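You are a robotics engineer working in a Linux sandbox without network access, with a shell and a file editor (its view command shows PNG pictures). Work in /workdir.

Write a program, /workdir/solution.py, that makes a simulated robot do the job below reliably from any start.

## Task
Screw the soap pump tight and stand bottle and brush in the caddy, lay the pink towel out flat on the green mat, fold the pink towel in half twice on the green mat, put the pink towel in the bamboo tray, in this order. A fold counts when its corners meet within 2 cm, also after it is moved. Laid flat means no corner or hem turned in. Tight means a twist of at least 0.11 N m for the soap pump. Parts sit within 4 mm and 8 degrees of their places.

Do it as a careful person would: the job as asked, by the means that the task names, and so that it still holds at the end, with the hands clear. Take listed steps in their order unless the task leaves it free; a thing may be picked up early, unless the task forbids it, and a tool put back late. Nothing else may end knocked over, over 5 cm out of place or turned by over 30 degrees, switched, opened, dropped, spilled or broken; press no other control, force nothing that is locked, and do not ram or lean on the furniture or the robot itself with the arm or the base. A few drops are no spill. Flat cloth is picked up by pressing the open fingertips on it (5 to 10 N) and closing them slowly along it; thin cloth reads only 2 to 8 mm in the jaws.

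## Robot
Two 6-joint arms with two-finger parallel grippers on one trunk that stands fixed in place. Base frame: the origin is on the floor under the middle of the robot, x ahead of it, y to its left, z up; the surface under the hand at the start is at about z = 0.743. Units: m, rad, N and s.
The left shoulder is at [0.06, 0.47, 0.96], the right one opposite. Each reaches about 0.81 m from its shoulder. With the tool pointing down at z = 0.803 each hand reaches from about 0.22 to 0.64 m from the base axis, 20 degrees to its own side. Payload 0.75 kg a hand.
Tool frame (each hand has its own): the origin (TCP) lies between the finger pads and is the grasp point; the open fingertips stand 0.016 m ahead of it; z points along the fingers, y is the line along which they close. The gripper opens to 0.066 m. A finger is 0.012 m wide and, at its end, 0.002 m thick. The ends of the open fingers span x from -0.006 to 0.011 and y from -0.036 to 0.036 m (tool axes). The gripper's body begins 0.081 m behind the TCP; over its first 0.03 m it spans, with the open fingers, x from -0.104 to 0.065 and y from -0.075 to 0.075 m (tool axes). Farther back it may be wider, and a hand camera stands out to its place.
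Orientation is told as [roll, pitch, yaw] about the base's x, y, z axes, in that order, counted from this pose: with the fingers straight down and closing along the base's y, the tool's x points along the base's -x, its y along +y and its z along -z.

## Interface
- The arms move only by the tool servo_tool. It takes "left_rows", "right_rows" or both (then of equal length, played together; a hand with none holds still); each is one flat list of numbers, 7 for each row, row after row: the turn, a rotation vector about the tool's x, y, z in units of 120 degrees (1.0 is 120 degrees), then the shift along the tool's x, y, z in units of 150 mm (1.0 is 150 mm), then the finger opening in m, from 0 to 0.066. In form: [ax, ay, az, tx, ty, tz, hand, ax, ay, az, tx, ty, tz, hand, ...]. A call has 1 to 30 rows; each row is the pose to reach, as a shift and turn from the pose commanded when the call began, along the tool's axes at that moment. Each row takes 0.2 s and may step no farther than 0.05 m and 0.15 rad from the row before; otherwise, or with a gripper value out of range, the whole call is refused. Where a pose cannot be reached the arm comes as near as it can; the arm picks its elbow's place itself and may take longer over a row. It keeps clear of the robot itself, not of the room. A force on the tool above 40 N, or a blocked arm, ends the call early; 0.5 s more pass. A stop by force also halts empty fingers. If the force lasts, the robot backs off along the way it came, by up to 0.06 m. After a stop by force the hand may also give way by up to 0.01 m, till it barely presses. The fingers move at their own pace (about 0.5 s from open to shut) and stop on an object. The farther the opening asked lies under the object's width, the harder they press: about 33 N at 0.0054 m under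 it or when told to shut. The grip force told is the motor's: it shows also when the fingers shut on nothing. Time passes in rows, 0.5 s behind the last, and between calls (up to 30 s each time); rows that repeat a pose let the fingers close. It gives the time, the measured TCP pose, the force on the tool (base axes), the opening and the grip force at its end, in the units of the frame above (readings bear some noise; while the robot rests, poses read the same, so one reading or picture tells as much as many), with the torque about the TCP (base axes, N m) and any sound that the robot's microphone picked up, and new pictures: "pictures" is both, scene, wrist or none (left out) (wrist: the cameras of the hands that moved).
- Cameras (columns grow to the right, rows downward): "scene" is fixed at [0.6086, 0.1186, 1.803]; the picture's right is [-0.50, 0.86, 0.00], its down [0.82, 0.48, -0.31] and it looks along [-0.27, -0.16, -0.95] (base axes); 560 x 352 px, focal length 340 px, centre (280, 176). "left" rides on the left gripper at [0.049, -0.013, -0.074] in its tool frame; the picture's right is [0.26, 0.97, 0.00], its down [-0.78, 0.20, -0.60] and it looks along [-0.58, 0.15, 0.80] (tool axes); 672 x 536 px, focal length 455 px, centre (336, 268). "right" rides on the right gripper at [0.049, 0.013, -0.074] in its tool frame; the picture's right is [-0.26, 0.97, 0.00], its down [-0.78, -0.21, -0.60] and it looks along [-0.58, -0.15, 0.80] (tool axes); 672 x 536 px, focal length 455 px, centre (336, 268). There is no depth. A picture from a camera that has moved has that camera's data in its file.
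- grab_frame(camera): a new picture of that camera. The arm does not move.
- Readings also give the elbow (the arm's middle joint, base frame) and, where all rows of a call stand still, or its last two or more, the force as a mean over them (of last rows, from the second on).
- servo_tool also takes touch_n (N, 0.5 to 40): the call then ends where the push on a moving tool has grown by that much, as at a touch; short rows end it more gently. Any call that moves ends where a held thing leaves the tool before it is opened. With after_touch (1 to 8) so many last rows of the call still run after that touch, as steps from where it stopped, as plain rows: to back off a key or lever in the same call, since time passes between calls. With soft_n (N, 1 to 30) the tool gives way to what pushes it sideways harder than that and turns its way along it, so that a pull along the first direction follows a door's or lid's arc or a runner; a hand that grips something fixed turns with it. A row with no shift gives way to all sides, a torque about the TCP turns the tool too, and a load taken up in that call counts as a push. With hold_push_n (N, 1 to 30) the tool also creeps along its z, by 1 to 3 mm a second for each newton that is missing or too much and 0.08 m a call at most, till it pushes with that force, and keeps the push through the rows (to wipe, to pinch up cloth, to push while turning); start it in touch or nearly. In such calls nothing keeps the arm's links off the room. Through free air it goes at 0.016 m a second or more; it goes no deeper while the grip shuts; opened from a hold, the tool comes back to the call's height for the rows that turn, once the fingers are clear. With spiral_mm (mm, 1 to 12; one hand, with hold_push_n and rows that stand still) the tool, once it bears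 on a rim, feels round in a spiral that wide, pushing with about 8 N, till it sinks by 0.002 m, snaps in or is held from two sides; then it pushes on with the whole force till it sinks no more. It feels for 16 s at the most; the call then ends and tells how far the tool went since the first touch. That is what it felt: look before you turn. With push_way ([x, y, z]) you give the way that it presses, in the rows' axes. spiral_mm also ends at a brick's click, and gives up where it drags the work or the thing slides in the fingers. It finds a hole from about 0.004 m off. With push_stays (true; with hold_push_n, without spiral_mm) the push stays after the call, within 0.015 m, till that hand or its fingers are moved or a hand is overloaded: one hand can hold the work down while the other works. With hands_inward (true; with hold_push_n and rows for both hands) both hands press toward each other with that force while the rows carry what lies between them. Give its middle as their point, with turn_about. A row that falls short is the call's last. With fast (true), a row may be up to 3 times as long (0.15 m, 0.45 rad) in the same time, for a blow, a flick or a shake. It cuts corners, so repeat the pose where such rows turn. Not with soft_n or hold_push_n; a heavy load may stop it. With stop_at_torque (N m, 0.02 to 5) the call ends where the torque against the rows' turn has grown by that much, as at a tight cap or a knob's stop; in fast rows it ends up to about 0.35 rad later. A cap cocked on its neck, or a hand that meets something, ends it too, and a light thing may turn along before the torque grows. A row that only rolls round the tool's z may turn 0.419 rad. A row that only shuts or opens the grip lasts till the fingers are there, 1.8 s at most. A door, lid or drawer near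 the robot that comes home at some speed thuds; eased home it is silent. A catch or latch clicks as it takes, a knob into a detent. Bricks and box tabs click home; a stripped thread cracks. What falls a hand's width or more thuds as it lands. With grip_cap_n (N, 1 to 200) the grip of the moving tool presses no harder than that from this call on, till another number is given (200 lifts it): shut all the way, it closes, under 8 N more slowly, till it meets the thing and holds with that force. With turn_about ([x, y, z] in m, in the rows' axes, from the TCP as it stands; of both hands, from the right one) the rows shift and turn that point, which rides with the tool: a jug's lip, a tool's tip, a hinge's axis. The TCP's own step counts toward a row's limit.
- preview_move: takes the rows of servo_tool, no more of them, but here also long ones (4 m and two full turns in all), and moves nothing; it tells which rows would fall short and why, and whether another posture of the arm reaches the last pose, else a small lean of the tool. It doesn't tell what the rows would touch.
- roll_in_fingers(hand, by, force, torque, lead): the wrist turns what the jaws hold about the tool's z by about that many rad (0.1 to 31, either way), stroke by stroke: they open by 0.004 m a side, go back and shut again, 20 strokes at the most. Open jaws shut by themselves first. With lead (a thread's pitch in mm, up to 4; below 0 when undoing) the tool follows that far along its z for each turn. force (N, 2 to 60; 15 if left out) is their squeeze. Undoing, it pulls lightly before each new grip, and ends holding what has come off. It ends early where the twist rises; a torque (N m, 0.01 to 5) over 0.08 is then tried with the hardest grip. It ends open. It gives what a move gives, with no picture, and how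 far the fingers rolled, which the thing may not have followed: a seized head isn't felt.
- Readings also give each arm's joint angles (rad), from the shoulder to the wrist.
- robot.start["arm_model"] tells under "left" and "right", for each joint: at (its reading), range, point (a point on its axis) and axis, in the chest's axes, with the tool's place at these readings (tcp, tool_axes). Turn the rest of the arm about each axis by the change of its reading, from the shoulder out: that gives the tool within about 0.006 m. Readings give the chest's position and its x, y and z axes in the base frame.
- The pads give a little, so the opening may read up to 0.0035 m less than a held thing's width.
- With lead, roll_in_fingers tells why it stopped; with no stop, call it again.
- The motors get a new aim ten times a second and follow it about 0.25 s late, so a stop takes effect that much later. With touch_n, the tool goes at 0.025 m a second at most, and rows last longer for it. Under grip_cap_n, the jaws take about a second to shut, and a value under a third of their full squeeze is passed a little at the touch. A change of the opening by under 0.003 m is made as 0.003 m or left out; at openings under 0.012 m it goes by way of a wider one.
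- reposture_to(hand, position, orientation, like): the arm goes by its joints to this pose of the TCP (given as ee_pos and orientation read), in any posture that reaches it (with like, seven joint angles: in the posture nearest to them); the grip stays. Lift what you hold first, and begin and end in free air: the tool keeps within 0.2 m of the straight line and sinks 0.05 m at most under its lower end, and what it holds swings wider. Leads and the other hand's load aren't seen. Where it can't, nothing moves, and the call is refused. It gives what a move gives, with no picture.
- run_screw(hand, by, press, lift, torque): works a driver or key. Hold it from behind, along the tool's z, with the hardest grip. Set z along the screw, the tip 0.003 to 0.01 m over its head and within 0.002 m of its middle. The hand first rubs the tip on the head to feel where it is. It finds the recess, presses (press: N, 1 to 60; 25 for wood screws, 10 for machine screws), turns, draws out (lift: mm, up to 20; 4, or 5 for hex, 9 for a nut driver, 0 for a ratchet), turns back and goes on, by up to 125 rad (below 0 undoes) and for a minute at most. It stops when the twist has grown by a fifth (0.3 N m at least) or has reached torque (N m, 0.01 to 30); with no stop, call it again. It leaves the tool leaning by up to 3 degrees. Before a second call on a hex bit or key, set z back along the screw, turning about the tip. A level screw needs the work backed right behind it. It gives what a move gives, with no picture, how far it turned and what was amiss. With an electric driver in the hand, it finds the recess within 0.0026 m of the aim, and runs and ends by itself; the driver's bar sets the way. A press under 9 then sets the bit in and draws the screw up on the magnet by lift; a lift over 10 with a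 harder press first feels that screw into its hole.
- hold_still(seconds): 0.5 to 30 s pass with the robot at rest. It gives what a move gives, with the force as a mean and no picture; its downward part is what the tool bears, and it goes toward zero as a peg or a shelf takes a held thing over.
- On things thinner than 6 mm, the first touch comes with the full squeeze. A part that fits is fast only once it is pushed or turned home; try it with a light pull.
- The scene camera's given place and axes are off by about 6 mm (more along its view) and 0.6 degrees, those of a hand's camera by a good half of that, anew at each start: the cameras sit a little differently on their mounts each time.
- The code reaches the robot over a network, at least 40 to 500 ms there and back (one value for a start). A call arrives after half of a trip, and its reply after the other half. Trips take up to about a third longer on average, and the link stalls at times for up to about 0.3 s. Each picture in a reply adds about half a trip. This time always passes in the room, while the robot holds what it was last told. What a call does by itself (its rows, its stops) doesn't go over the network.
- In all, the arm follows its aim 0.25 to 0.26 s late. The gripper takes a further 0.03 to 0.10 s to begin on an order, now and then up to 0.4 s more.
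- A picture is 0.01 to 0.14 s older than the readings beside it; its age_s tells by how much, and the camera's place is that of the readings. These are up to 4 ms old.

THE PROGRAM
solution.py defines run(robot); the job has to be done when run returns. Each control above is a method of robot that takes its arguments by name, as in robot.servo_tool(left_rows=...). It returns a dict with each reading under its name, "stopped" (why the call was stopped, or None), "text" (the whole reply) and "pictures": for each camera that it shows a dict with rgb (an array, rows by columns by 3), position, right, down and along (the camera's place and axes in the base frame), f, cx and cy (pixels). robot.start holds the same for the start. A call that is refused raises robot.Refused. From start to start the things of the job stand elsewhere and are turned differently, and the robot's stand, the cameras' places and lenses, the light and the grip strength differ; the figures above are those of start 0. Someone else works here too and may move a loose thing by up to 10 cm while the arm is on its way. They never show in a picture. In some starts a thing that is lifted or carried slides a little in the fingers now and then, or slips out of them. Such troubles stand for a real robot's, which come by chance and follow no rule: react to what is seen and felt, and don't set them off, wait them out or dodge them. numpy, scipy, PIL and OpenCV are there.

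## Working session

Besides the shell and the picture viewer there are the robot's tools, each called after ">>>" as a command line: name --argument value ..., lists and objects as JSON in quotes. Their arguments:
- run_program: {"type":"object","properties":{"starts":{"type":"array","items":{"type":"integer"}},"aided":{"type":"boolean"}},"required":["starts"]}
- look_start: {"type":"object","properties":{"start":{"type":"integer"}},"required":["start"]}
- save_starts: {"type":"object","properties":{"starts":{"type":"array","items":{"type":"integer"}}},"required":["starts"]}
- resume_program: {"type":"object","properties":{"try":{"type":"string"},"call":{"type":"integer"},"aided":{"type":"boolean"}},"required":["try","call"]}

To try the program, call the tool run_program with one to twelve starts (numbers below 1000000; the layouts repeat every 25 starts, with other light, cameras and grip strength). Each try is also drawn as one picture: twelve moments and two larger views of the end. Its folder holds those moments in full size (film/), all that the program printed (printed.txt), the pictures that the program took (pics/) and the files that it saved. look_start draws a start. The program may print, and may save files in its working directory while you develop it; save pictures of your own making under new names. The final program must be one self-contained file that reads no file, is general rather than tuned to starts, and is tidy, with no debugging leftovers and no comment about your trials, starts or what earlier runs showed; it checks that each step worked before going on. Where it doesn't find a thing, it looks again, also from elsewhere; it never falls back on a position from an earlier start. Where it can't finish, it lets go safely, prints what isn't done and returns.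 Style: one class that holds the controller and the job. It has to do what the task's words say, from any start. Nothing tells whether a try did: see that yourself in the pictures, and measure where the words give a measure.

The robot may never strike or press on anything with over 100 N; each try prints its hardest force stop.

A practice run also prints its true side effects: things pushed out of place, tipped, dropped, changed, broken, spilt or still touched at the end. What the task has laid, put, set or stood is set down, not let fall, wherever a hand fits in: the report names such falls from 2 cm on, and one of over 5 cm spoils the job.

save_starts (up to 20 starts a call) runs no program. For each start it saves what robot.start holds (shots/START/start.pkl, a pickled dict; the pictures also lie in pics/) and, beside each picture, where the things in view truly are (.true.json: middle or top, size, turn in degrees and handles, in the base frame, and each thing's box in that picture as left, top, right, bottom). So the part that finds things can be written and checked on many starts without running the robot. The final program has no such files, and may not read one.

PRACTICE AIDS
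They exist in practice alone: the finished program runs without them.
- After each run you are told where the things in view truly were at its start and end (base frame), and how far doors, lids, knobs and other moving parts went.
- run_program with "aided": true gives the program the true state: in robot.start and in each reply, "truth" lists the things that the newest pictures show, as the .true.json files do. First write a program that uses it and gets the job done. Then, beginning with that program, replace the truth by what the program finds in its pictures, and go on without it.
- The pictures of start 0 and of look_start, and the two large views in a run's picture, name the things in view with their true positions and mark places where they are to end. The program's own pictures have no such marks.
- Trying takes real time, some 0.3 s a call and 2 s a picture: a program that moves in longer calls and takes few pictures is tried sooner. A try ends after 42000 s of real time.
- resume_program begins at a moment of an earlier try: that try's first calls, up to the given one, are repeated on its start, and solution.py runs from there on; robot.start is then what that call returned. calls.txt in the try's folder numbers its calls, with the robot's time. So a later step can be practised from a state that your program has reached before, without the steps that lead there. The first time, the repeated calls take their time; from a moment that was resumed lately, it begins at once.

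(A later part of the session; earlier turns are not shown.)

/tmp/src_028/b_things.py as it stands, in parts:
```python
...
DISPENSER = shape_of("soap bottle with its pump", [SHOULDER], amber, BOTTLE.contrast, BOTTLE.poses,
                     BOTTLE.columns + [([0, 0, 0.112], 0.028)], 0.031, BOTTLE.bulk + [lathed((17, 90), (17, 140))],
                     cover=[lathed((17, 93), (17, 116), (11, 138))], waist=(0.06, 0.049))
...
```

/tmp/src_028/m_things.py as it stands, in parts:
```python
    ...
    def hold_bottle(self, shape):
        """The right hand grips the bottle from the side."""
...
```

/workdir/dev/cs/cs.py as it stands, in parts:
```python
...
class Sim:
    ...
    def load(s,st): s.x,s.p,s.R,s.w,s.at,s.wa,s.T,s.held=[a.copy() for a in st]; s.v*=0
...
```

>>> run_program --starts '[312,313,314,315,316,317,318,319,320,321,322,323]' --aided true

```text
start 312: the program ran to its end; ended at 340 s after 265 calls; force stops 0; side effects: none; picture: runs/028_start312/film.png
truly, at the start (base frame, m): stone caddy middle [0.285, 0.321, 0.757], turned -86.0 degrees; soap bottle middle [0.639, 0.296, 0.794], turned -24.0 degrees; nail brush middle [0.465, 0.352, 0.773], turned -86.0 degrees; soap pump middle [0.283, 0.43, 0.753], turned 84.0 degrees; pink towel middle [0.681, -0.224, 0.767], its own corners [[0.696, -0.299, 0.743], [0.747, -0.215, 0.743], [0.68, -0.087, 0.743], [0.667, -0.284, 0.807]], 19% lying open; green mat top [0.38, -0.005, 0.743], turned -90.0 degrees; towel tray top [0.37, -0.395, 0.746], turned -90.0 degrees; bamboo tray middle [0.37, -0.395, 0.751], turned -90.0 degrees
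truly, at the end (base frame, m): stone caddy middle [0.285, 0.32, 0.757], turned -86.0 degrees; soap bottle middle [0.314, 0.322, 0.804], turned -4.0 degrees; nail brush middle [0.25, 0.319, 0.783], turned -62.0 degrees; soap pump middle [0.315, 0.317, 0.867], turned 2.0 degrees; pink towel middle [0.681, -0.224, 0.767], its own corners [[0.696, -0.299, 0.743], [0.747, -0.215, 0.743], [0.68, -0.087, 0.743], [0.667, -0.284, 0.807]], 19% lying open; green mat top [0.38, -0.005, 0.743], turned -90.0 degrees; towel tray top [0.37, -0.395, 0.746], turned -90.0 degrees; bamboo tray middle [0.37, -0.395, 0.751], turned -90.0 degrees
[ 39.8 r 104] TOPPLED [[0.573, 0.281, 0.765], 90, -80.0]
[ 39.8 r 104] RETRY RuntimeError('toppled') ['screw_on_pump', 'topple']
Attempt 1 to screw the soap pump tight failed: toppled.
[300.3 r 970] IN soap bottle with its pump
[338.5 r1132] IN brush
[339.7 r1135] DONE

start 313: the program ran to its end; ended at 502 s after 294 calls; force stops 0; side effects: none; picture: runs/028_start313/film.png
truly, at the start (base frame, m): stone caddy middle [0.299, 0.344, 0.757], turned -98.0 degrees; soap bottle middle [0.508, 0.331, 0.794], turned -138.0 degrees; nail brush middle [0.358, 0.471, 0.773], turned -120.0 degrees; soap pump middle [0.426, 0.366, 0.753], turned -118.0 degrees; pink towel middle [0.607, -0.299, 0.767], its own corners [[0.617, -0.377, 0.743], [0.676, -0.296, 0.743], [0.622, -0.164, 0.743], [0.613, -0.357, 0.795]], 19% lying open; green mat top [0.38, -0.005, 0.743], turned -90.0 degrees; towel tray top [0.37, -0.395, 0.746], turned -90.0 degrees; bamboo tray middle [0.37, -0.395, 0.751], turned -90.0 degrees
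truly, at the end (base frame, m): stone caddy middle [0.299, 0.344, 0.757], turned -98.0 degrees; soap bottle middle [0.358, 0.082, 0.768], turned 138.0 degrees; nail brush middle [0.358, 0.471, 0.773], turned -120.0 degrees; soap pump middle [0.404, 0.125, 0.767], turned 138.0 degrees; pink towel middle [0.607, -0.299, 0.767], its own corners [[0.617, -0.377, 0.743], [0.676, -0.296, 0.743], [0.622, -0.164, 0.743], [0.613, -0.357, 0.795]], 19% lying open; green mat top [0.38, -0.005, 0.743], turned -90.0 degrees; towel tray top [0.37, -0.395, 0.746], turned -90.0 degrees; teal t-shirt middle [0.437, 0.72, 0.742], its own corners (two of the hem, then the upper outer ends) [[0.205, 0.553, 0.742], [0.205, 0.886, 0.742], [0.551, 0.972, 0.743], [0.551, 0.467, 0.743]], the middle of its top edge [0.639, 0.72, 0.742], 100% lying open; bamboo tray middle [0.37, -0.395, 0.751], turned -90.0 degrees
[288.7 r 910] TOPPLED [[0.358, 0.082, 0.768], 90, 138.0]
[288.7 r 910] RETRY RuntimeError('toppled') ['stand_in_caddy', 'topple']
Attempt 1 to stand the bottle in the caddy failed: toppled.
[358.7 r1131] RETRY RuntimeError('the soap bottle with its pump could not be approached') ['stand_in_caddy', 'stand_in_caddy', 'set_upright', 'lay_outward', 'take']
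Attempt 2 to stand the bottle in the caddy failed: the soap bottle with its pump could not be approached.
[424.0 r1305] RETRY RuntimeError('the soap bottle with its pump could not be approached') ['stand_in_caddy', 'stand_in_caddy', 'set_upright', 'lay_outward', 'take']
Attempt 3 to stand the bottle in the caddy failed: the soap bottle with its pump could not be approached.
[489.1 r1487] RETRY RuntimeError('the soap bottle with its pump could not be approached') ['stand_in_caddy', 'stand_in_caddy', 'set_upright', 'lay_outward', 'take']
Attempt 4 to stand the bottle in the caddy failed: the soap bottle with its pump could not be approached.
[492.0 r1495] FAILED 4 attempts have failed

start 314: the program ran to its end; ended at 422 s after 356 calls; force stops 0; side effects: none; picture: runs/028_start314/film.png
truly, at the start (base frame, m): stone caddy middle [0.34, 0.373, 0.757], turned -91.0 degrees; soap bottle middle [0.708, 0.299, 0.794], turned -145.0 degrees; nail brush middle [0.279, 0.478, 0.773], turned -62.0 degrees; soap pump middle [0.469, 0.407, 0.753], turned -52.0 degrees; pink towel middle [0.629, -0.246, 0.768], its own corners [[0.637, -0.324, 0.743], [0.69, -0.237, 0.743], [0.624, -0.107, 0.744], [0.676, -0.242, 0.811]], 18% lying open; green mat top [0.43, 0.045, 0.743], turned -90.0 degrees; towel tray top [0.42, -0.345, 0.746], turned -90.0 degrees
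truly, at the end (base frame, m): stone caddy middle [0.34, 0.372, 0.757], turned -91.0 degrees; soap bottle middle [0.37, 0.371, 0.804], turned 125.0 degrees; nail brush middle [0.304, 0.372, 0.783], turned -70.0 degrees; soap pump middle [0.37, 0.366, 0.867], turned 0.0 degrees; pink towel middle [0.629, -0.246, 0.768], its own corners [[0.637, -0.324, 0.743], [0.69, -0.237, 0.743], [0.624, -0.107, 0.744], [0.676, -0.242, 0.811]], 18% lying open; green mat top [0.43, 0.045, 0.743], turned -90.0 degrees; towel tray top [0.42, -0.345, 0.746], turned -90.0 degrees; bamboo tray middle [0.42, -0.345, 0.751], turned -90.0 degrees
[228.6 r 718] RETRY RuntimeError('the soap pump slipped from the fingers') ['screw_on_pump', 'screw_on_pump', 'tighten']
Attempt 1 to screw the soap pump tight failed: the soap pump slipped from the fingers.
[267.9 r 836] RETRY RuntimeError('the soap bottle is not where it was') ['screw_on_pump', 'screw_on_pump', 'hold_bottle']
Attempt 2 to screw the soap pump tight failed: the soap bottle is not where it was.
[361.5 r1204] IN soap bottle with its pump
[372.3 r1238] TOPPLED [[0.291, 0.476, 0.773], 0, -47.0]
[372.3 r1238] RETRY RuntimeError('toppled') ['stand_in_caddy', 'topple']
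Attempt 1 to stand the brush in the caddy failed: toppled.
[421.4 r1396] IN brush
[422.4 r1399] DONE

start 315: the program ran to its end; ended at 295 s after 238 calls; force stops 0; side effects: none; picture: runs/028_start315/film.png
truly, at the start (base frame, m): stone caddy middle [0.314, 0.31, 0.757], turned -91.0 degrees; soap bottle middle [0.529, 0.332, 0.794], turned -32.0 degrees; nail brush middle [0.412, 0.398, 0.773], turned -82.0 degrees; soap pump middle [0.426, 0.317, 0.753], turned 54.0 degrees; pink towel middle [0.634, -0.312, 0.767], its own corners [[0.642, -0.394, 0.743], [0.7, -0.311, 0.743], [0.638, -0.162, 0.743], [0.681, -0.355, 0.808]], 19% lying open; green mat top [0.38, -0.005, 0.743], turned -90.0 degrees; towel tray top [0.37, -0.395, 0.746], turned -90.0 degrees; bamboo tray middle [0.37, -0.395, 0.751], turned -90.0 degrees
truly, at the end (base frame, m): stone caddy middle [0.314, 0.31, 0.757], turned -91.0 degrees; soap bottle middle [0.344, 0.308, 0.804], turned -145.0 degrees; nail brush middle [0.279, 0.311, 0.783], turned 43.0 degrees; soap pump middle [0.343, 0.303, 0.867], turned -5.0 degrees; pink towel middle [0.634, -0.312, 0.767], its own corners [[0.642, -0.394, 0.743], [0.7, -0.311, 0.743], [0.638, -0.162, 0.743], [0.681, -0.355, 0.808]], 19% lying open; green mat top [0.38, -0.005, 0.743], turned -90.0 degrees; towel tray top [0.37, -0.395, 0.746], turned -90.0 degrees; bamboo tray middle [0.37, -0.395, 0.751], turned -90.0 degrees
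[251.6 r 768] IN soap bottle with its pump
[293.5 r 915] IN brush
[294.7 r 918] DONE

start 316: the program ran to its end; ended at 347 s after 267 calls; force stops 0; side effects: none; picture: runs/028_start316/film.png
truly, at the start (base frame, m): stone caddy middle [0.307, 0.307, 0.757], turned 81.0 degrees; soap bottle middle [0.473, 0.308, 0.794], turned -139.0 degrees; nail brush middle [0.44, 0.415, 0.773], turned 90.0 degrees; soap pump middle [0.333, 0.4, 0.753], turned -29.0 degrees; pink towel middle [0.633, -0.321, 0.767], its own corners [[0.627, -0.395, 0.743], [0.703, -0.323, 0.743], [0.656, -0.184, 0.743], [0.689, -0.375, 0.798]], 19% lying open; green mat top [0.38, -0.005, 0.743], turned -90.0 degrees; towel tray top [0.37, -0.395, 0.746], turned -90.0 degrees; bamboo tray middle [0.37, -0.395, 0.751], turned -90.0 degrees
truly, at the end (base frame, m): stone caddy middle [0.308, 0.306, 0.757], turned 81.0 degrees; soap bottle middle [0.278, 0.312, 0.804], turned 97.0 degrees; nail brush middle [0.344, 0.299, 0.783], turned 5.0 degrees; soap pump middle [0.277, 0.307, 0.867], turned -7.0 degrees; pink towel middle [0.633, -0.321, 0.767], its own corners [[0.627, -0.395, 0.743], [0.703, -0.323, 0.743], [0.656, -0.184, 0.743], [0.689, -0.375, 0.798]], 19% lying open; green mat top [0.38, -0.005, 0.743], turned -90.0 degrees; towel tray top [0.37, -0.395, 0.746], turned -90.0 degrees; bamboo tray middle [0.37, -0.395, 0.751], turned -90.0 degrees
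[ 42.7 r 105] TOPPLED [[0.516, 0.297, 0.794], 0, -150.0]
[ 42.7 r 105] RETRY RuntimeError('toppled') ['screw_on_pump', 'topple']
Attempt 1 to screw the soap pump tight failed: toppled.
[290.0 r 916] IN soap bottle with its pump
[345.7 r1142] IN brush
[347.1 r1145] DONE

start 317: the program ran to its end; ended at 335 s after 272 calls; force stops 0; side effects: none; picture: runs/028_start317/film.png
truly, at the start (base frame, m): stone caddy middle [0.285, 0.326, 0.757], turned -92.0 degrees; soap bottle middle [0.431, 0.407, 0.794], turned 30.0 degrees; nail brush middle [0.274, 0.441, 0.773], turned 152.0 degrees; soap pump middle [0.542, 0.303, 0.753], turned 37.0 degrees; pink towel middle [0.683, -0.228, 0.766], its own corners [[0.681, -0.305, 0.743], [0.758, -0.234, 0.743], [0.709, -0.09, 0.743], [0.727, -0.266, 0.814]], 20% lying open; green mat top [0.38, -0.005, 0.743], turned -90.0 degrees; towel tray top [0.37, -0.395, 0.746], turned -90.0 degrees
truly, at the end (base frame, m): stone caddy middle [0.285, 0.326, 0.757], turned -92.0 degrees; soap bottle middle [0.338, 0.115, 0.768], turned -5.0 degrees; nail brush middle [0.274, 0.441, 0.773], turned 152.0 degrees; soap pump middle [0.348, 0.177, 0.765], turned 175.0 degrees; pink towel middle [0.683, -0.228, 0.766], its own corners [[0.681, -0.305, 0.743], [0.758, -0.234, 0.743], [0.709, -0.09, 0.743], [0.727, -0.266, 0.814]], 20% lying open; green mat top [0.38, -0.005, 0.743], turned -90.0 degrees; towel tray top [0.37, -0.395, 0.746], turned -90.0 degrees; bamboo tray middle [0.37, -0.395, 0.751], turned -90.0 degrees; teal t-shirt middle [0.436, 0.72, 0.742], its own corners (two of the hem, then the upper outer ends) [[0.205, 0.553, 0.742], [0.205, 0.886, 0.742], [0.551, 0.972, 0.743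], [0.551, 0.468, 0.743]], the middle of its top edge [0.639, 0.72, 0.742], 100% lying open
[218.9 r 691] TOPPLED [[0.338, 0.115, 0.768], 90, -5.0]
[218.9 r 691] RETRY RuntimeError('toppled') ['stand_in_caddy', 'topple']
Attempt 1 to stand the bottle in the caddy failed: toppled.
[276.6 r 843] RETRY RuntimeError('the soap bottle with its pump was not found') ['stand_in_caddy', 'stand_in_caddy', 'set_upright', 'lay_outward', 'take', 'locate']
Attempt 2 to stand the bottle in the caddy failed: the soap bottle with its pump was not found.
[300.9 r 930] RETRY RuntimeError('the soap bottle with its pump was not found') ['stand_in_caddy', 'stand_in_caddy', 'set_upright', 'locate']
Attempt 3 to stand the bottle in the caddy failed: the soap bottle with its pump was not found.
[324.4 r1009] RETRY RuntimeError('the soap bottle with its pump was not found') ['stand_in_caddy', 'stand_in_caddy', 'set_upright', 'locate']
Attempt 4 to stand the bottle in the caddy failed: the soap bottle with its pump was not found.
[326.1 r1015] FAILED 4 attempts have failed

start 318: the program ran to its end; ended at 487 s after 349 calls; force stops 0; side effects: none; picture: runs/028_start318/film.png
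truly, at the start (base frame, m): stone caddy middle [0.345, 0.356, 0.757], turned -90.0 degrees; soap bottle middle [0.676, 0.25, 0.794], turned 120.0 degrees; nail brush middle [0.332, 0.453, 0.773], turned -26.0 degrees; soap pump middle [0.519, 0.427, 0.753], turned -47.0 degrees; pink towel middle [0.667, -0.233, 0.768], its own corners [[0.649, -0.311, 0.743], [0.733, -0.25, 0.743], [0.711, -0.102, 0.743], [0.715, -0.249, 0.802]], 18% lying open; green mat top [0.43, 0.045, 0.743], turned -90.0 degrees; towel tray top [0.42, -0.345, 0.746], turned -90.0 degrees; bamboo tray middle [0.42, -0.345, 0.751], turned -90.0 degrees
truly, at the end (base frame, m): stone caddy middle [0.345, 0.356, 0.757], turned -90.0 degrees; soap bottle middle [0.375, 0.356, 0.804], turned 15.0 degrees; nail brush middle [0.383, 0.462, 0.759], turned -82.0 degrees; soap pump middle [0.375, 0.351, 0.867], turned 1.0 degrees; pink towel middle [0.667, -0.233, 0.768], its own corners [[0.649, -0.311, 0.743], [0.733, -0.25, 0.743], [0.711, -0.102, 0.743], [0.715, -0.249, 0.802]], 18% lying open; green mat top [0.43, 0.045, 0.743], turned -90.0 degrees; towel tray top [0.42, -0.345, 0.746], turned -90.0 degrees; teal t-shirt middle [0.486, 0.77, 0.742], its own corners (two of the hem, then the upper outer ends) [[0.255, 0.603, 0.742], [0.255, 0.936, 0.742], [0.601, 1.022, 0.743], [0.601, 0.518, 0.743]], the middle of its top edge [0.689, 0.77, 0.742], 100% lying open; bamboo tray middle [0.42, -0.345, 0.751], turned -90.0 degrees
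[289.1 r 919] IN soap bottle with its pump
[301.6 r 963] TOPPLED [[0.383, 0.462, 0.759], 90, -82.0]
[301.6 r 963] RETRY RuntimeError('toppled') ['stand_in_caddy', 'topple']
Attempt 1 to stand the brush in the caddy failed: toppled.
[358.8 r1149] RETRY RuntimeError('the brush could not be approached') ['stand_in_caddy', 'stand_in_caddy', 'set_upright', 'lay_outward', 'take']
Attempt 2 to stand the brush in the caddy failed: the brush could not be approached.
[417.9 r1313] RETRY RuntimeError('the brush could not be approached') ['stand_in_caddy', 'stand_in_caddy', 'set_upright', 'lay_outward', 'take']
Attempt 3 to stand the brush in the caddy failed: the brush could not be approached.
[476.4 r1476] RETRY RuntimeError('the brush could not be approached') ['stand_in_caddy', 'stand_in_caddy', 'set_upright', 'lay_outward', 'take']
Attempt 4 to stand the brush in the caddy failed: the brush could not be approached.
[478.9 r1482] FAILED 4 attempts have failed

start 319: the program ran to its end; ended at 436 s after 372 calls; force stops 0; side effects: none; picture: runs/028_start319/film.png
truly, at the start (base frame, m): stone caddy middle [0.343, 0.373, 0.757], turned -104.0 degrees; soap bottle middle [0.567, 0.356, 0.794], turned 103.0 degrees; nail brush middle [0.479, 0.4, 0.773], turned -144.0 degrees; soap pump middle [0.664, 0.331, 0.753], turned 89.0 degrees; pink towel middle [0.655, -0.254, 0.768], its own corners [[0.643, -0.334, 0.743], [0.724, -0.27, 0.743], [0.697, -0.122, 0.743], [0.691, -0.294, 0.807]], 18% lying open; green mat top [0.43, 0.045, 0.743], turned -90.0 degrees; towel tray top [0.42, -0.345, 0.746], turned -90.0 degrees; bamboo tray middle [0.42, -0.345, 0.751], turned -90.0 degrees
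truly, at the end (base frame, m): stone caddy middle [0.344, 0.373, 0.757], turned -104.0 degrees; soap bottle middle [0.373, 0.366, 0.804], turned -17.0 degrees; nail brush middle [0.31, 0.381, 0.783], turned -34.0 degrees; soap pump middle [0.372, 0.361, 0.867], turned -14.0 degrees; pink towel middle [0.655, -0.254, 0.768], its own corners [[0.643, -0.334, 0.743], [0.724, -0.27, 0.743], [0.697, -0.122, 0.743], [0.691, -0.294, 0.807]], 18% lying open; green mat top [0.43, 0.045, 0.743], turned -90.0 degrees; towel tray top [0.42, -0.345, 0.746], turned -90.0 degrees; bamboo tray middle [0.42, -0.345, 0.751], turned -90.0 degrees
[102.0 r 254] RETRY RuntimeError('the soap pump slipped from the fingers') ['screw_on_pump', 'screw_on_pump', 'put_on_pump', 'set_upright', 'stand_up', 'set_down', 'check_hold']
Attempt 1 to screw the soap pump tight failed: the soap pump slipped from the fingers.
[329.8 r1086] RETRY RuntimeError('the soap bottle with its pump does not go into its place') ['stand_in_caddy', 'stand_in_caddy', 'seat']
Attempt 1 to stand the bottle in the caddy failed: the soap bottle with its pump does not go into its place.
[383.4 r1273] IN soap bottle with its pump
[434.5 r1440] IN brush
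[435.8 r1443] DONE

start 320: the program ran to its end; ended at 497 s after 397 calls; force stops 0; side effects: none; picture: runs/028_start320/film.png
truly, at the start (base frame, m): stone caddy middle [0.278, 0.308, 0.757], turned -91.0 degrees; soap bottle middle [0.511, 0.362, 0.794], turned 86.0 degrees; nail brush middle [0.461, 0.29, 0.773], turned 165.0 degrees; soap pump middle [0.405, 0.4, 0.753], turned -11.0 degrees; pink towel middle [0.57, -0.314, 0.768], its own corners [[0.572, -0.39, 0.743], [0.637, -0.315, 0.743], [0.592, -0.172, 0.743], [0.602, -0.285, 0.804]], 19% lying open; green mat top [0.38, -0.005, 0.743], turned -90.0 degrees; towel tray top [0.37, -0.395, 0.746], turned -90.0 degrees; bamboo tray middle [0.37, -0.395, 0.751], turned -90.0 degrees
truly, at the end (base frame, m): stone caddy middle [0.278, 0.308, 0.757], turned -91.0 degrees; soap bottle middle [0.309, 0.307, 0.804], turned -33.0 degrees; nail brush middle [0.243, 0.308, 0.783], turned -168.0 degrees; soap pump middle [0.309, 0.302, 0.867], turned 0.0 degrees; pink towel middle [0.57, -0.314, 0.768], its own corners [[0.572, -0.39, 0.743], [0.637, -0.315, 0.743], [0.592, -0.172, 0.743], [0.602, -0.285, 0.804]], 19% lying open; green mat top [0.38, -0.005, 0.743], turned -90.0 degrees; towel tray top [0.37, -0.395, 0.746], turned -90.0 degrees; bamboo tray middle [0.37, -0.395, 0.751], turned -90.0 degrees
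[ 42.6 r 105] TOPPLED [[0.553, 0.396, 0.794], 0, 85.0]
[ 42.6 r 105] RETRY RuntimeError('toppled') ['screw_on_pump', 'topple']
Attempt 1 to screw the soap pump tight failed: toppled.
[229.9 r 698] RETRY RuntimeError('the soap pump does not go into its place') ['screw_on_pump', 'screw_on_pump', 'put_on_pump', 'seat']
Attempt 2 to screw the soap pump tight failed: the soap pump does not go into its place.
[447.1 r1556] IN soap bottle with its pump
[495.0 r1716] IN brush
[496.5 r1720] DONE

start 321: the program ran to its end; ended at 387 s after 300 calls; force stops 0; side effects: none; picture: runs/028_start321/film.png
truly, at the start (base frame, m): stone caddy middle [0.3, 0.315, 0.757], turned -90.0 degrees; soap bottle middle [0.506, 0.377, 0.794], turned -5.0 degrees; nail brush middle [0.311, 0.402, 0.773], turned 138.0 degrees; soap pump middle [0.431, 0.367, 0.753], turned -26.0 degrees; pink towel middle [0.601, -0.303, 0.768], its own corners [[0.599, -0.38, 0.743], [0.673, -0.305, 0.743], [0.609, -0.157, 0.743], [0.649, -0.348, 0.814]], 19% lying open; green mat top [0.38, -0.005, 0.743], turned -90.0 degrees; towel tray top [0.37, -0.395, 0.746], turned -90.0 degrees; bamboo tray middle [0.37, -0.395, 0.751], turned -90.0 degrees
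truly, at the end (base frame, m): stone caddy middle [0.3, 0.315, 0.757], turned -90.0 degrees; soap bottle middle [0.306, -0.045, 0.768], turned 2.0 degrees; nail brush middle [0.311, 0.402, 0.773], turned 138.0 degrees; soap pump middle [0.314, -0.107, 0.766], turned 2.0 degrees; pink towel middle [0.601, -0.303, 0.768], its own corners [[0.599, -0.38, 0.743], [0.673, -0.305, 0.743], [0.609, -0.157, 0.743], [0.649, -0.348, 0.814]], 19% lying open; green mat top [0.38, -0.005, 0.743], turned -90.0 degrees; towel tray top [0.37, -0.395, 0.746], turned -90.0 degrees; teal t-shirt middle [0.436, 0.72, 0.742], its own corners (two of the hem, then the upper outer ends) [[0.205, 0.553, 0.742], [0.205, 0.886, 0.742], [0.551, 0.972, 0.743], [0.551, 0.468, 0.743]], the middle of its top edge [0.639, 0.72, 0.742], 100% lying open; bamboo tray middle [0.37, -0.395, 0.751], turned -90.0 degrees
[228.0 r 699] TOPPLED [[0.306, -0.045, 0.768], 90, 2.0]
[228.0 r 699] RETRY RuntimeError('toppled') ['stand_in_caddy', 'topple']
Attempt 1 to stand the bottle in the caddy failed: toppled.
[277.6 r 831] RETRY RuntimeError('the soap bottle with its pump could not be approached') ['stand_in_caddy', 'stand_in_caddy', 'set_upright', 'lay_outward', 'take']
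Attempt 2 to stand the bottle in the caddy failed: the soap bottle with its pump could not be approached.
[336.5 r1021] RETRY RuntimeError('the soap bottle with its pump was not found') ['stand_in_caddy', 'stand_in_caddy', 'set_upright', 'lay_outward', 'take', 'locate']
Attempt 3 to stand the bottle in the caddy failed: the soap bottle with its pump was not found.
[376.3 r1153] RETRY RuntimeError('the soap bottle with its pump was not found') ['stand_in_caddy', 'stand_in_caddy', 'set_upright', 'lay_outward', 'take', 'locate']
Attempt 4 to stand the bottle in the caddy failed: the soap bottle with its pump was not found.
[378.0 r1158] FAILED 4 attempts have failed

start 322: the program ran to its end; ended at 304 s after 255 calls; force stops 0; side effects: none; picture: runs/028_start322/film.png
truly, at the start (base frame, m): stone caddy middle [0.328, 0.428, 0.757], turned -113.0 degrees; soap bottle middle [0.46, 0.36, 0.794], turned -74.0 degrees; nail brush middle [0.575, 0.469, 0.773], turned 123.0 degrees; soap pump middle [0.565, 0.376, 0.753], turned 47.0 degrees; pink towel middle [0.564, -0.245, 0.768], its own corners [[0.531, -0.343, 0.743], [0.627, -0.268, 0.743], [0.642, -0.131, 0.743], [0.533, -0.315, 0.799]], 20% lying open; green mat top [0.38, 0.045, 0.743], turned -90.0 degrees; towel tray top [0.37, -0.345, 0.746], turned -90.0 degrees; bamboo tray middle [0.37, -0.345, 0.751], turned -90.0 degrees
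truly, at the end (base frame, m): stone caddy middle [0.329, 0.428, 0.757], turned -114.0 degrees; soap bottle middle [0.357, 0.416, 0.804], turned -36.0 degrees; nail brush middle [0.296, 0.443, 0.783], turned 108.0 degrees; soap pump middle [0.36, 0.421, 0.867], turned 151.0 degrees; pink towel middle [0.564, -0.245, 0.768], its own corners [[0.531, -0.343, 0.743], [0.627, -0.268, 0.743], [0.642, -0.131, 0.743], [0.533, -0.315, 0.799]], 20% lying open; green mat top [0.38, 0.045, 0.743], turned -90.0 degrees; towel tray top [0.37, -0.345, 0.746], turned -90.0 degrees; teal t-shirt middle [0.436, 0.77, 0.742], its own corners (two of the hem, then the upper outer ends) [[0.205, 0.603, 0.742], [0.205, 0.936, 0.742], [0.551, 1.022, 0.743], [0.551, 0.518, 0.743]], the middle of its top edge [0.639, 0.77, 0.742], 100% lying open; bamboo tray middle [0.37, -0.345, 0.751], turned -90.0 degrees
[251.8 r 807] IN soap bottle with its pump
[262.2 r 846] TOPPLED [[0.548, 0.432, 0.773], 0, 122.0]
[262.2 r 846] RETRY RuntimeError('toppled') ['stand_in_caddy', 'topple']
Attempt 1 to stand the brush in the caddy failed: toppled.
[303.2 r1008] IN brush
[304.4 r1011] DONE

start 323: the program ran to its end; ended at 352 s after 241 calls; force stops 0; side effects: none; picture: runs/028_start323/film.png
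truly, at the start (base frame, m): stone caddy middle [0.286, 0.34, 0.757], turned -96.0 degrees; soap bottle middle [0.619, 0.305, 0.794], turned 113.0 degrees; nail brush middle [0.402, 0.315, 0.773], turned -81.0 degrees; soap pump middle [0.335, 0.436, 0.753], turned 169.0 degrees; pink towel middle [0.663, -0.271, 0.767], its own corners [[0.645, -0.342, 0.743], [0.729, -0.286, 0.743], [0.704, -0.138, 0.743], [0.686, -0.329, 0.802]], 19% lying open; green mat top [0.38, -0.005, 0.743], turned -90.0 degrees; towel tray top [0.37, -0.395, 0.746], turned -90.0 degrees; bamboo tray middle [0.37, -0.395, 0.751], turned -90.0 degrees
truly, at the end (base frame, m): stone caddy middle [0.286, 0.34, 0.757], turned -96.0 degrees; soap bottle middle [0.311, 0.04, 0.797], turned 126.0 degrees; nail brush middle [0.402, 0.315, 0.773], turned -81.0 degrees; soap pump middle [0.316, 0.037, 0.86], turned 54.0 degrees; pink towel middle [0.663, -0.271, 0.767], its own corners [[0.645, -0.342, 0.743], [0.729, -0.286, 0.743], [0.704, -0.138, 0.743], [0.686, -0.329, 0.802]], 19% lying open; green mat top [0.38, -0.005, 0.743], turned -90.0 degrees; towel tray top [0.37, -0.395, 0.746], turned -90.0 degrees; teal t-shirt middle [0.437, 0.72, 0.742], its own corners (two of the hem, then the upper outer ends) [[0.205, 0.553, 0.742], [0.205, 0.886, 0.742], [0.551, 0.972, 0.743], [0.551, 0.467, 0.743]], the middle of its top edge [0.639, 0.72, 0.742], 100% lying open; bamboo tray middle [0.37, -0.395, 0.751], turned -90.0 degrees
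[227.0 r 699] RETRY RuntimeError('the soap pump slipped from the fingers') ['screw_on_pump', 'screw_on_pump', 'tighten']
Attempt 1 to screw the soap pump tight failed: the soap pump slipped from the fingers.
[263.1 r 815] RETRY RuntimeError('the soap bottle is not where it was') ['screw_on_pump', 'screw_on_pump', 'hold_bottle']
Attempt 2 to screw the soap pump tight failed: the soap bottle is not where it was.
[295.9 r 930] RETRY RuntimeError('the soap bottle is not where it was') ['screw_on_pump', 'screw_on_pump', 'hold_bottle']
Attempt 3 to screw the soap pump tight failed: the soap bottle is not where it was.
[327.9 r1045] RETRY RuntimeError('the soap bottle is not where it was') ['screw_on_pump', 'screw_on_pump', 'hold_bottle']
Attempt 4 to screw the soap pump tight failed: the soap bottle is not where it was.
[341.5 r1088] FAILED 4 attempts have failed
```

```bash
cd /workdir; cp -r dev/src /tmp/src_028
cut -c1-210 runs/028_start323/log.txt | sed -n '14,75p'
```

```text
[ 71.6]   see soap pump [350.5, 421.9, 760.1] tilt 103 err [0.5, 1.1, 1.1] q 0.91 
[ 76.2] grip soap pump 30.9 [15.1  0.2  3.1]
[ 96.6]   see soap pump [344.5, 180.0, 762.5] tilt 103 err [3.8, 0.0, -0.5] q 0.00 
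[102.3]   see soap pump [343.3, 180.8, 761.8] tilt 103 err [2.7, 0.9, -1.2] q 0.90 
[106.6] grip soap pump 30.9 [13.  -0.1 13.2]
[119.4]   see soap pump [447.6, 110.5, 743.0] tilt 0 err [4.3, 1.4, 0.5] q 0.00 
[124.4]   see soap pump [499.2, 163.5, 743.2] tilt 0 err [2.9, 3.5, 0.7] q 0.04 
[128.9]   see soap pump [498.5, 162.5, 743.2] tilt 0 err [2.2, 2.5, 0.7] q 0.99 
[129.9]   see soap pump [498.1, 162.4, 743.2] tilt 0 err [1.7, 2.4, 0.7] q 0.99 
[132.6]   see soap pump [498.6, 162.5, 744.4] tilt 0 err [2.3, 2.4, 1.9] q 1.00 
[136.8] grip soap pump 31.5 [-1.  -0.1 20.3]
[143.6]   see soap bottle [312.1, 34.6, 745.8] tilt 0 err [7.1, 3.5, 2.8] q 0.65 moved [2.1, 4.6, 2.8]
[145.3]   see soap bottle [311.8, 35.2, 747.1] tilt 0 err [6.7, 4.2, 4.1] q 0.63 moved [1.8, 5.2, 4.1]
[157.4]   see soap pump [308.4, 33.9, 874.7] tilt 0 err [3.0, 0.1, 0.3] q 0.97 moved [-0.5, -0.1, -0.1]
[157.4]   see soap bottle [308.7, 30.5, 743.0] tilt 0 err [4.7, 0.3, -0.0] q 0.92 moved [-1.3, 0.5, -0.0]
[158.5]   see soap pump [308.3, 28.2, 865.5] tilt 0 err [2.8, 0.3, 1.0] q 0.96 moved [-0.1, 0.1, 0.1]
[158.5]   see soap bottle [308.8, 30.4, 742.4] tilt 0 err [4.9, 0.3, -0.6] q 0.93 moved [0.1, -0.1, -0.6]
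[164.4] settled [ 0.3 -0.1  1.1]
[164.4]   true (' pump', [310, 28, 877], 57.0, 0) ('ottle', [304, 30, 798], 128.0, 0) F [-2.0, 2.7, 1.9] T [0.15, 0.06, 0.01]
[168.8]   see soap pump [306.8, 30.1, 844.6] tilt 1 err [3.3, 0.3, 0.1] q 1.00 moved [0.5, -0.1, -0.2]
[168.8]   see soap bottle [309.1, 30.4, 741.7] tilt 0 err [5.1, 1.2, -1.3] q 0.92 moved [0.3, -0.0, -0.7]
[168.8] sunk [0.8 1.  5.1]
[168.8]   true (' pump', [308, 27, 866], 57.0, 1) ('ottle', [304, 29, 797], 128.0, 1) F [1.4, -6.1, 10.2] T [0.22, 0.2, 0.04]
[168.8] state on time 168.8
[173.9] stroke 3.44 [306.6  30.1 863.6] 31.5 
[173.9]   true (' pump', [299, 35, 865], -140.0, 1) ('ottle', [302, 30, 798], 129.0, 1) F [-2.4, 0.9, 3.2] T [-0.07, -0.2, 0.06]
[189.1] stroke 3.13 [308.   30.7 862.5] 31.5 
[189.1]   true (' pump', [308, 26, 866], 40.0, 0) ('ottle', [305, 29, 800], 129.0, 0) F [0.4, -0.1, 1.6] T [0.14, -0.15, 0.04]
[202.5] stroke 3.13 [307.4  30.1 859.8] 31.5 
[202.5]   true (' pump', [300, 34, 864], -139.0, 1) ('ottle', [304, 30, 800], 129.0, 1) F [-2.9, 5.5, 2.6] T [0.0, -0.07, 0.02]
[215.3] stroke 3.12 [307.7  30.4 856.9] 30.6 
[215.3]   true (' pump', [309, 27, 863], 57.0, 1) ('ottle', [305, 29, 800], 129.0, 1) F [-2.1, 3.8, 4.3] T [-0.02, -0.07, 0.29]
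[227.0] stroke 0.92 [312.6  36.4 853.5] 0.0 stopped in row 5 (left hand): the held thing left the tool; the commanded pose is now the 
[227.0]   true (' pump', [313, 5, 861], 54.0, 16) ('ottle', [310, 25, 801], 127.0, 16) F [0.5, -0.1, 1.2] T [0.18, 0.14, 0.04]
[227.0] RETRY RuntimeError('the soap pump slipped from the fingers') ['screw_on_pump', 'screw_on_pump', 'tighten']
[227.0] TOWEL [[645, -342, 743], [729, -286, 743], [704, -138, 743], [686, -329, 802]] 0.19 0.826 tips [[313, 40, 837], [318, 45, 815]] [0.0, 45.0]
[245.0]   see soap bottle with its pump [314.2, 39.2, 743.0] tilt 0 err [3.2, -0.8, -0.0] q 0.00 
[248.0]   see soap bottle with its pump [314.6, 40.5, 743.0] tilt 0 err [3.6, 0.5, -0.0] q 0.96 
[249.0]   see soap bottle with its pump [313.9, 40.6, 743.0] tilt 0 err [2.9, 0.6, -0.0] q 0.98 
[251.7]   see soap bottle with its pump [314.5, 40.4, 743.4] tilt 0 err [3.5, 0.4, 0.4] q 1.00 
[255.8] grip soap bottle with its pump 31.5 [ -0.2  -0.7 117. ]
[263.1]   see soap bottle with its pump [314.2, 36.3, 755.5] tilt 0 err [2.2, -3.8, 12.5] q 0.21 moved [-0.3, -4.1, 12.1]
[263.1] RETRY RuntimeError('the soap bottle is not where it was') ['screw_on_pump', 'screw_on_pump', 'hold_bottle']
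[263.1] TOWEL [[645, -342, 743], [729, -286, 743], [704, -138, 743], [686, -329, 802]] 0.19 0.826 tips [[312, 41, 843], [305, -29, 819]] [31.5, 66.0]
[278.4]   see soap bottle with its pump [315.4, 39.6, 743.0] tilt 0 err [4.4, -0.4, -0.0] q 0.00 
[281.2]   see soap bottle with its pump [315.0, 40.0, 743.0] tilt 0 err [4.0, -0.0, -0.0] q 0.99 
[282.2]   see soap bottle with its pump [314.3, 40.5, 743.0] tilt 0 err [3.3, 0.5, -0.0] q 0.99 
[284.9]   see soap bottle with its pump [314.5, 40.3, 743.2] tilt 0 err [3.5, 0.3, 0.2] q 1.00 
[288.6] grip soap bottle with its pump 31.2 [  0.1  -0.9 116.7]
[295.9]   see soap bottle with its pump [317.4, 38.5, 753.2] tilt 0 err [5.5, -1.5, 10.2] q 0.09 moved [3.0, -1.7, 10.0]
[295.9] RETRY RuntimeError('the soap bottle is not where it was') ['screw_on_pump', 'screw_on_pump', 'hold_bottle']
[295.9] TOWEL [[645, -342, 743], [729, -286, 743], [704, -138, 743], [686, -329, 802]] 0.19 0.826 tips [[312, 41, 841], [309, -26, 819]] [31.2, 66.0]
[310.9]   see soap bottle with its pump [315.8, 39.2, 743.0] tilt 0 err [4.8, -0.8, -0.0] q 0.00 
[313.8]   see soap bottle with its pump [314.8, 40.6, 743.0] tilt 0 err [3.8, 0.6, -0.0] q 0.96 
[314.8]   see soap bottle with its pump [314.7, 40.5, 743.0] tilt 0 err [3.7, 0.5, -0.0] q 1.00 
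[317.5]   see soap bottle with its pump [314.8, 40.0, 743.7] tilt 0 err [3.8, 0.0, 0.7] q 1.00 
[320.8] grip soap bottle with its pump 31.5 [ -0.4  -0.2 117.1]
[327.9]   see soap bottle with its pump [312.9, 35.4, 756.2] tilt 0 err [1.9, -4.6, 13.2] q 0.23 moved [-1.9, -4.6, 12.5]
[327.9] RETRY RuntimeError('the soap bottle is not where it was') ['screw_on_pump', 'screw_on_pump', 'hold_bottle']
[327.9] TOWEL [[645, -342, 743], [729, -286, 743], [704, -138, 743], [686, -329, 802]] 0.19 0.826 tips [[311, 42, 843], [304, -22, 820]] [31.5, 66.0]
[341.5] FAILED 4 attempts have failed
```

```bash
cd /workdir; grep -A28 -m1 "state on" runs/028_start314/log.txt | cut -c1-210; echo; grep -h "settled\|sunk" -A1 runs/028_start320/log.txt | cut -c1-170 | grep -v "^--" | head -70
```

```text
[165.6] state on time 165.6
[177.4] stroke 3.41 [309.6  27.2 861.1] 31.2 
[177.4]   true (' pump', [306, 31, 864], -140.0, 1) ('ottle', [310, 27, 797], 171.0, 0) F [-5.1, 7.9, 0.0] T [-0.17, -0.1, 0.04]
[189.2] stroke 3.14 [309.2  28.3 859.6] 31.2 
[189.2]   true (' pump', [314, 22, 863], 36.0, 0) ('ottle', [310, 26, 797], 171.0, 0) F [-4.0, 3.8, 5.1] T [-0.15, -0.11, 0.03]
[202.8] stroke 3.12 [309.9  27.4 857.4] 31.2 
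[202.8]   true (' pump', [308, 30, 861], -144.0, 0) ('ottle', [311, 26, 797], 171.0, 0) F [0.9, -4.0, 2.6] T [0.19, 0.21, 0.01]
[215.8] stroke 3.06 [310.3  27.2 856.7] 31.4 stopped in row 16 (left hand): the torque grew by the amount asked; the commanded pose is 
[215.8]   true (' pump', [315, 22, 860], 43.0, 0) ('ottle', [311, 26, 797], 170.0, 0) F [1.3, -3.5, 2.1] T [0.27, -0.04, -0.26]
[228.6] stroke 1.91 [326.5  36.3 858.2] 0.0 stopped in row 10 (left hand): the held thing left the tool; the commanded pose is now the
[228.6]   true (' pump', [308, 17, 861], 40.0, 4) ('ottle', [308, 24, 798], 168.0, 4) F [1.2, -2.2, 0.1] T [0.21, 0.02, -0.07]
[228.6] RETRY RuntimeError('the soap pump slipped from the fingers') ['screw_on_pump', 'screw_on_pump', 'tighten']
[228.6] TOWEL [[637, -324, 743], [690, -237, 743], [624, -107, 744], [676, -242, 811]] 0.18 0.822 tips [[329, 37, 841], [308, 41, 813]] [0.0, 45.4]
[247.3]   see soap bottle with its pump [310.3, 25.9, 743.0] tilt 0 err [-0.7, -0.1, -0.0] q 0.00 
[249.7]   see soap bottle with its pump [310.1, 27.3, 743.0] tilt 0 err [-0.9, 1.3, -0.0] q 1.00 
[250.5]   see soap bottle with its pump [309.8, 27.0, 743.0] tilt 0 err [-1.2, 1.0, -0.0] q 0.99 
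[252.8]   see soap bottle with its pump [309.9, 27.3, 744.6] tilt 0 err [-1.1, 1.3, 1.6] q 1.00 
[258.9] grip soap bottle with its pump 31.4 [  0.5   0.8 119.3]
[262.4] right 25 at [ 526.3 -351.6  992.2] err [ 226.  -296.    52.2] F [0.7, 2.3, 3.2] w 65.9 out of reach
[267.9]   see soap bottle with its pump [311.2, 24.0, 756.7] tilt 0 err [0.2, -2.1, 13.7] q 0.24 moved [1.3, -3.3, 12.1]
[267.9] RETRY RuntimeError('the soap bottle is not where it was') ['screw_on_pump', 'screw_on_pump', 'hold_bottle']
[267.9] TOWEL [[637, -324, 743], [690, -237, 743], [624, -107, 744], [676, -242, 811]] 0.18 0.822 tips [[306, 30, 847], [300, -38, 825]] [31.4, 65.9]
[282.1]   see soap bottle with its pump [310.7, 27.1, 743.0] tilt 0 err [-0.3, 1.1, -0.0] q 0.00 
[284.4]   see soap bottle with its pump [309.9, 27.2, 743.0] tilt 0 err [-1.1, 1.2, -0.0] q 1.00 
[285.3]   see soap bottle with its pump [309.8, 27.4, 743.0] tilt 0 err [-1.2, 1.4, -0.0] q 1.00 
[287.8]   see soap bottle with its pump [310.0, 27.8, 744.5] tilt 0 err [-1.0, 1.8, 1.5] q 1.00 
[291.6] grip soap bottle with its pump 31.4 [ -1.2  -0.4 117.4]
[298.5]   see soap bottle with its pump [312.1, 27.1, 747.9] tilt 0 err [-0.9, 1.1, 1.9] q 0.37 moved [2.1, -0.7, 3.4]
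[300.0]   see soap bottle with its pump [311.9, 27.7, 748.8] tilt 0 err [-1.1, 1.7, 2.8] q 0.38 moved [1.9, -0.2, 4.2]

[176.0] settled [0.8 1.3 0.3]
[176.0]   true (' pump', [313, 25, 875], 57.0, 1) ('ottle', [307, 26, 797], 31.0, 0) F [-1.5, 1.3, -3.2] T [0.25, 0.17, -0.02]
[178.4] sunk [-1.3  0.5 -3.9]
[178.4]   true (' pump', [314, 23, 873], 57.0, 0) ('ottle', [307, 26, 797], 31.0, 0) F [3.2, -1.1, 14.9] T [0.3, 0.36, -0.06]
[186.8] settled [-0.  -1.3  2.4]
[186.8]   true (' pump', [313, 22, 875], 57.0, 1) ('ottle', [307, 26, 797], 31.0, 0) F [-3.7, 5.1, 1.1] T [0.14, 0.05, 0.05]
[189.3] sunk [-1.6  2.  -4.4]
[189.3]   true (' pump', [315, 22, 871], 56.0, 4) ('ottle', [307, 26, 797], 31.0, 0) F [5.3, -8.0, 14.7] T [0.28, 0.31, -0.06]
[194.3] settled [-0.4  0.1 -2.6]
[194.3]   true (' pump', [312, 24, 869], 56.0, 4) ('ottle', [307, 26, 797], 31.0, 0) F [4.8, -10.8, 1.7] T [0.14, 0.07, -0.04]
[199.1] sunk [1.  1.1 1.6]
[199.1]   true (' pump', [313, 23, 866], 55.0, 0) ('ottle', [309, 26, 797], 31.0, 0) F [1.2, -0.8, 19.6] T [0.72, 0.09, -0.02]
[207.8] settled [ 0.6 -0.2  0.2]
[207.8]   true (' pump', [314, 25, 873], 54.0, 0) ('ottle', [306, 27, 797], 31.0, 0) F [-3.8, 6.0, -0.3] T [-0.19, -0.11, -0.01]
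[210.3] sunk [-2.3  1.2 -5.2]
[210.3]   true (' pump', [314, 23, 872], 55.0, 0) ('ottle', [306, 27, 797], 31.0, 0) F [4.7, -7.0, 16.0] T [0.42, 0.28, 0.01]
[218.8] settled [ 3.3 -0.4  0.9]
[218.8]   true (' pump', [317, 25, 873], 55.0, 1) ('ottle', [306, 27, 797], 31.0, 0) F [8.9, -12.2, 9.4] T [0.08, 0.16, -0.03]
[221.2] sunk [-4.7 -1.  -5.7]
[221.2]   true (' pump', [316, 25, 873], 55.0, 0) ('ottle', [306, 27, 797], 31.0, 0) F [8.8, -9.1, 17.9] T [0.25, 0.21, 0.03]
[225.2] settled [ 0.1  0.4 -0.7]
[225.2]   true (' pump', [311, 24, 868], 55.0, 1) ('ottle', [306, 27, 797], 31.0, 0) F [-5.5, 10.5, 1.5] T [0.33, 0.1, -0.02]
[229.9] sunk [1.3 1.  0.9]
[229.9]   true (' pump', [311, 24, 866], 54.0, 0) ('ottle', [307, 27, 797], 31.0, 0) F [1.7, -3.9, 22.9] T [0.63, 0.17, -0.04]
[303.0] settled [ 0.2  0.5 -0.4]
[303.0]   true (' pump', [311, 26, 875], 57.0, 0) ('ottle', [306, 28, 797], 32.0, 0) F [-0.5, 0.7, 2.4] T [0.26, 0.15, -0.04]
[307.8] sunk [0.9 1.2 3.4]
[307.8]   true (' pump', [311, 25, 866], 59.0, 0) ('ottle', [306, 28, 797], 31.0, 0) F [1.3, -4.5, 16.9] T [0.52, 0.22, -0.03]
[432.2] settled [ 1.5 -0.   1.4]
[432.2]   true (' pump', [310, 307, 834], -33.0, 0) ('caddy', [278, 308, 757], -91.0, 0) F [5.5, -3.5, -1.5] T [-0.04, -0.07, 0.01]
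[442.5] sunk [-1.7  1.1 23.8]
[442.5]   true (' pump', [309, 307, 804], -33.0, 1) ('caddy', [278, 308, 757], -91.0, 0) F [-1.3, 1.2, 24.6] T [0.26, 0.53, -0.02]
[479.4] settled [-0.  -0.4 -0.2]
[479.4]   true ('brush', [241, 308, 809], -167.0, 1) ('ottle', [278, 308, 757], -91.0, 0) F [-0.6, 0.0, -9.1] T [-0.22, -0.24, -0.02]
[489.8] sunk [-0.9  1.2 20.7]
[489.8]   true ('brush', [243, 308, 783], -168.0, 0) ('ottle', [278, 308, 757], -91.0, 0) F [-2.3, 1.5, 34.1] T [0.91, 0.48, 0.16]
```

```bash
cd /workdir; python3 - <<'EOF'
import pickle,sys,glob,re,ast
sys.path.insert(0,'/workdir/dev')
vs=pickle.load(open('runs/028_start315/views.pkl','rb'))
print([t for t in vs[-8]['truth'] if 'pump' in t['name']])
for r in sorted(glob.glob('runs/02[2-8]*')):
    try: L=open(r+'/log.txt').read().split('\n')
    except: continue
    o=[]
    for i,l in enumerate(L):
        if '] stroke' in l and 'true' in L[i+1]:
            g=re.findall(r"\('[^']*', (\[[^]]*\]), ([-\d.]+), (\d+)\)",L[i+1])
            if len(g)<2: continue
            p,b=[ast.literal_eval(x[0]) for x in g]; T=ast.literal_eval(L[i+1].split(' T ')[1])
            z=float(re.search(r'\[([^]]*)\]',l.split('stroke')[1]).group(1).split()[2])
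            o.append('%s%s y%4d dz%d h%.0f T%.2f'%(l.split('stroke')[1].split()[0],'S' if 'torque' in l else 'X' if 'stopped' in l else ' ',(float(g[0][1])-float(g[1][1]))%360,p[2]-b[2],z-p[2],T[2]))
    if o: print(r[5:],' | '.join(o[2:]))
EOF
```

```text
[{'name': 'soap pump', 'centre': [0.343, 0.303, 0.867], 'size': [0.032, 0.043, 0.043], 'yaw': -5.0, 'tilt': 0, 'foot_top_z': [0.845, 0.888]}]
022_start12 3.14  y 271 dz64 h1 T0.05 | 2.87S y 112 dz63 h3 T-0.27 | 0.08S y 111 dz63 h1 T-0.26
022_start3 3.14  y 321 dz64 h1 T0.04 | 2.88S y 163 dz63 h1 T-0.18 | 0.46S y 161 dz63 h0 T-0.28
027_start213 3.12  y  50 dz64 h-2 T0.06 | 3.04S y 247 dz63 h-3 T-0.29 | 0.13S y 250 dz63 h-3 T-0.24
027_start215 3.15  y 293 dz65 h1 T0.02 | 3.13  y 114 dz63 h3 T-0.03 | 2.41S y 354 dz63 h2 T-0.21 | 0.34S y 353 dz63 h2 T-0.22
027_start216 3.13  y  40 dz65 h-1 T0.05 | 3.13  y 220 dz64 h-0 T-0.02 | 1.74S y 127 dz63 h1 T-0.21 | 0.28S y 124 dz63 h1 T-0.23
027_start217 3.13  y 256 dz64 h1 T0.03 | 2.96S y  91 dz63 h1 T-0.19 | 0.08S y  98 dz63 h0 T-0.23
027_start218 3.13  y 135 dz64 h1 T0.00 | 3.09S y 332 dz63 h-0 T-0.19 | 0.08S y 340 dz63 h-1 T-0.21
027_start220 3.13  y 171 dz64 h1 T0.02 | 2.83S y  14 dz63 h2 T-0.26 | 0.06S y  15 dz63 h-1 T-0.24
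027_start221 3.12  y 277 dz64 h3 T0.07 | 2.93S y 116 dz63 h5 T-0.21 | 0.26S y 114 dz63 h3 T-0.22
027_start222 3.13  y 341 dz64 h1 T0.03 | 2.92S y 180 dz63 h2 T-0.23 | 0.30S y 182 dz63 h3 T-0.24
027_start223 3.14  y 108 dz64 h2 T0.04 | 2.91S y 308 dz63 h1 T-0.24 | 0.18S y 310 dz63 h-0 T-0.19
027_start224 3.13  y 193 dz64 h5 T0.03 | 2.83S y  35 dz63 h4 T-0.22 | 0.28S y  37 dz63 h3 T-0.24
028_start312 3.13  y 161 dz65 h-2 T-0.02 | 3.06S y   0 dz63 h-1 T-0.27 | 0.07S y   5 dz63 h-1 T-0.26
028_start313 3.14  y  43 dz64 h1 T0.10 | 3.01S y 244 dz63 h0 T-0.22 | 0.25S y 242 dz63 h-0 T-0.28
028_start314 3.12  y  45 dz64 h-4 T0.01 | 3.06S y 233 dz63 h-3 T-0.26 | 1.91X y 232 dz63 h-3 T-0.07 | 0.06S y 239 dz63 h2 T-0.28 | 0.28S y 235 dz62 h3 T-0.29
028_start315 3.13  y 297 dz64 h-2 T0.06 | 2.89S y 137 dz63 h-2 T-0.28 | 0.20S y 141 dz63 h-3 T-0.26
028_start316 3.12  y  50 dz64 h-5 T0.01 | 2.91S y 249 dz63 h-6 T-0.22 | 0.11S y 256 dz63 h-4 T-0.22
028_start317 3.13  y 244 dz64 h4 T0.04 | 2.88S y  83 dz63 h3 T-0.20 | 0.22S y  87 dz63 h3 T-0.17
028_start318 3.14  y 141 dz64 h3 T0.00 | 2.87S y 345 dz63 h0 T-0.21 | 0.20S y 346 dz63 h-1 T-0.17
028_start319 3.14  y 165 dz64 h-2 T0.06 | 2.95S y   9 dz63 h-3 T-0.22 | 0.25S y   4 dz63 h-3 T-0.20
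028_start320 3.14  y 190 dz64 h7 T0.04 | 2.88S y  37 dz63 h5 T-0.18 | 0.22S y  34 dz63 h6 T-0.18
028_start321 3.14  y 275 dz64 h-2 T0.06 | 2.87S y 116 dz63 h-3 T-0.17 | 0.30S y 114 dz63 h-5 T-0.23
028_start322 3.13  y 344 dz64 h2 T0.08 | 3.12  y 179 dz63 h0 T0.35 | 0.08S y 184 dz63 h0 T-0.22 | 0.16S y 188 dz63 h0 T-0.21
028_start323 3.13  y  92 dz64 h-4 T0.02 | 3.12  y 288 dz63 h-6 T0.29 | 0.92X y 287 dz60 h-8 T0.04
```

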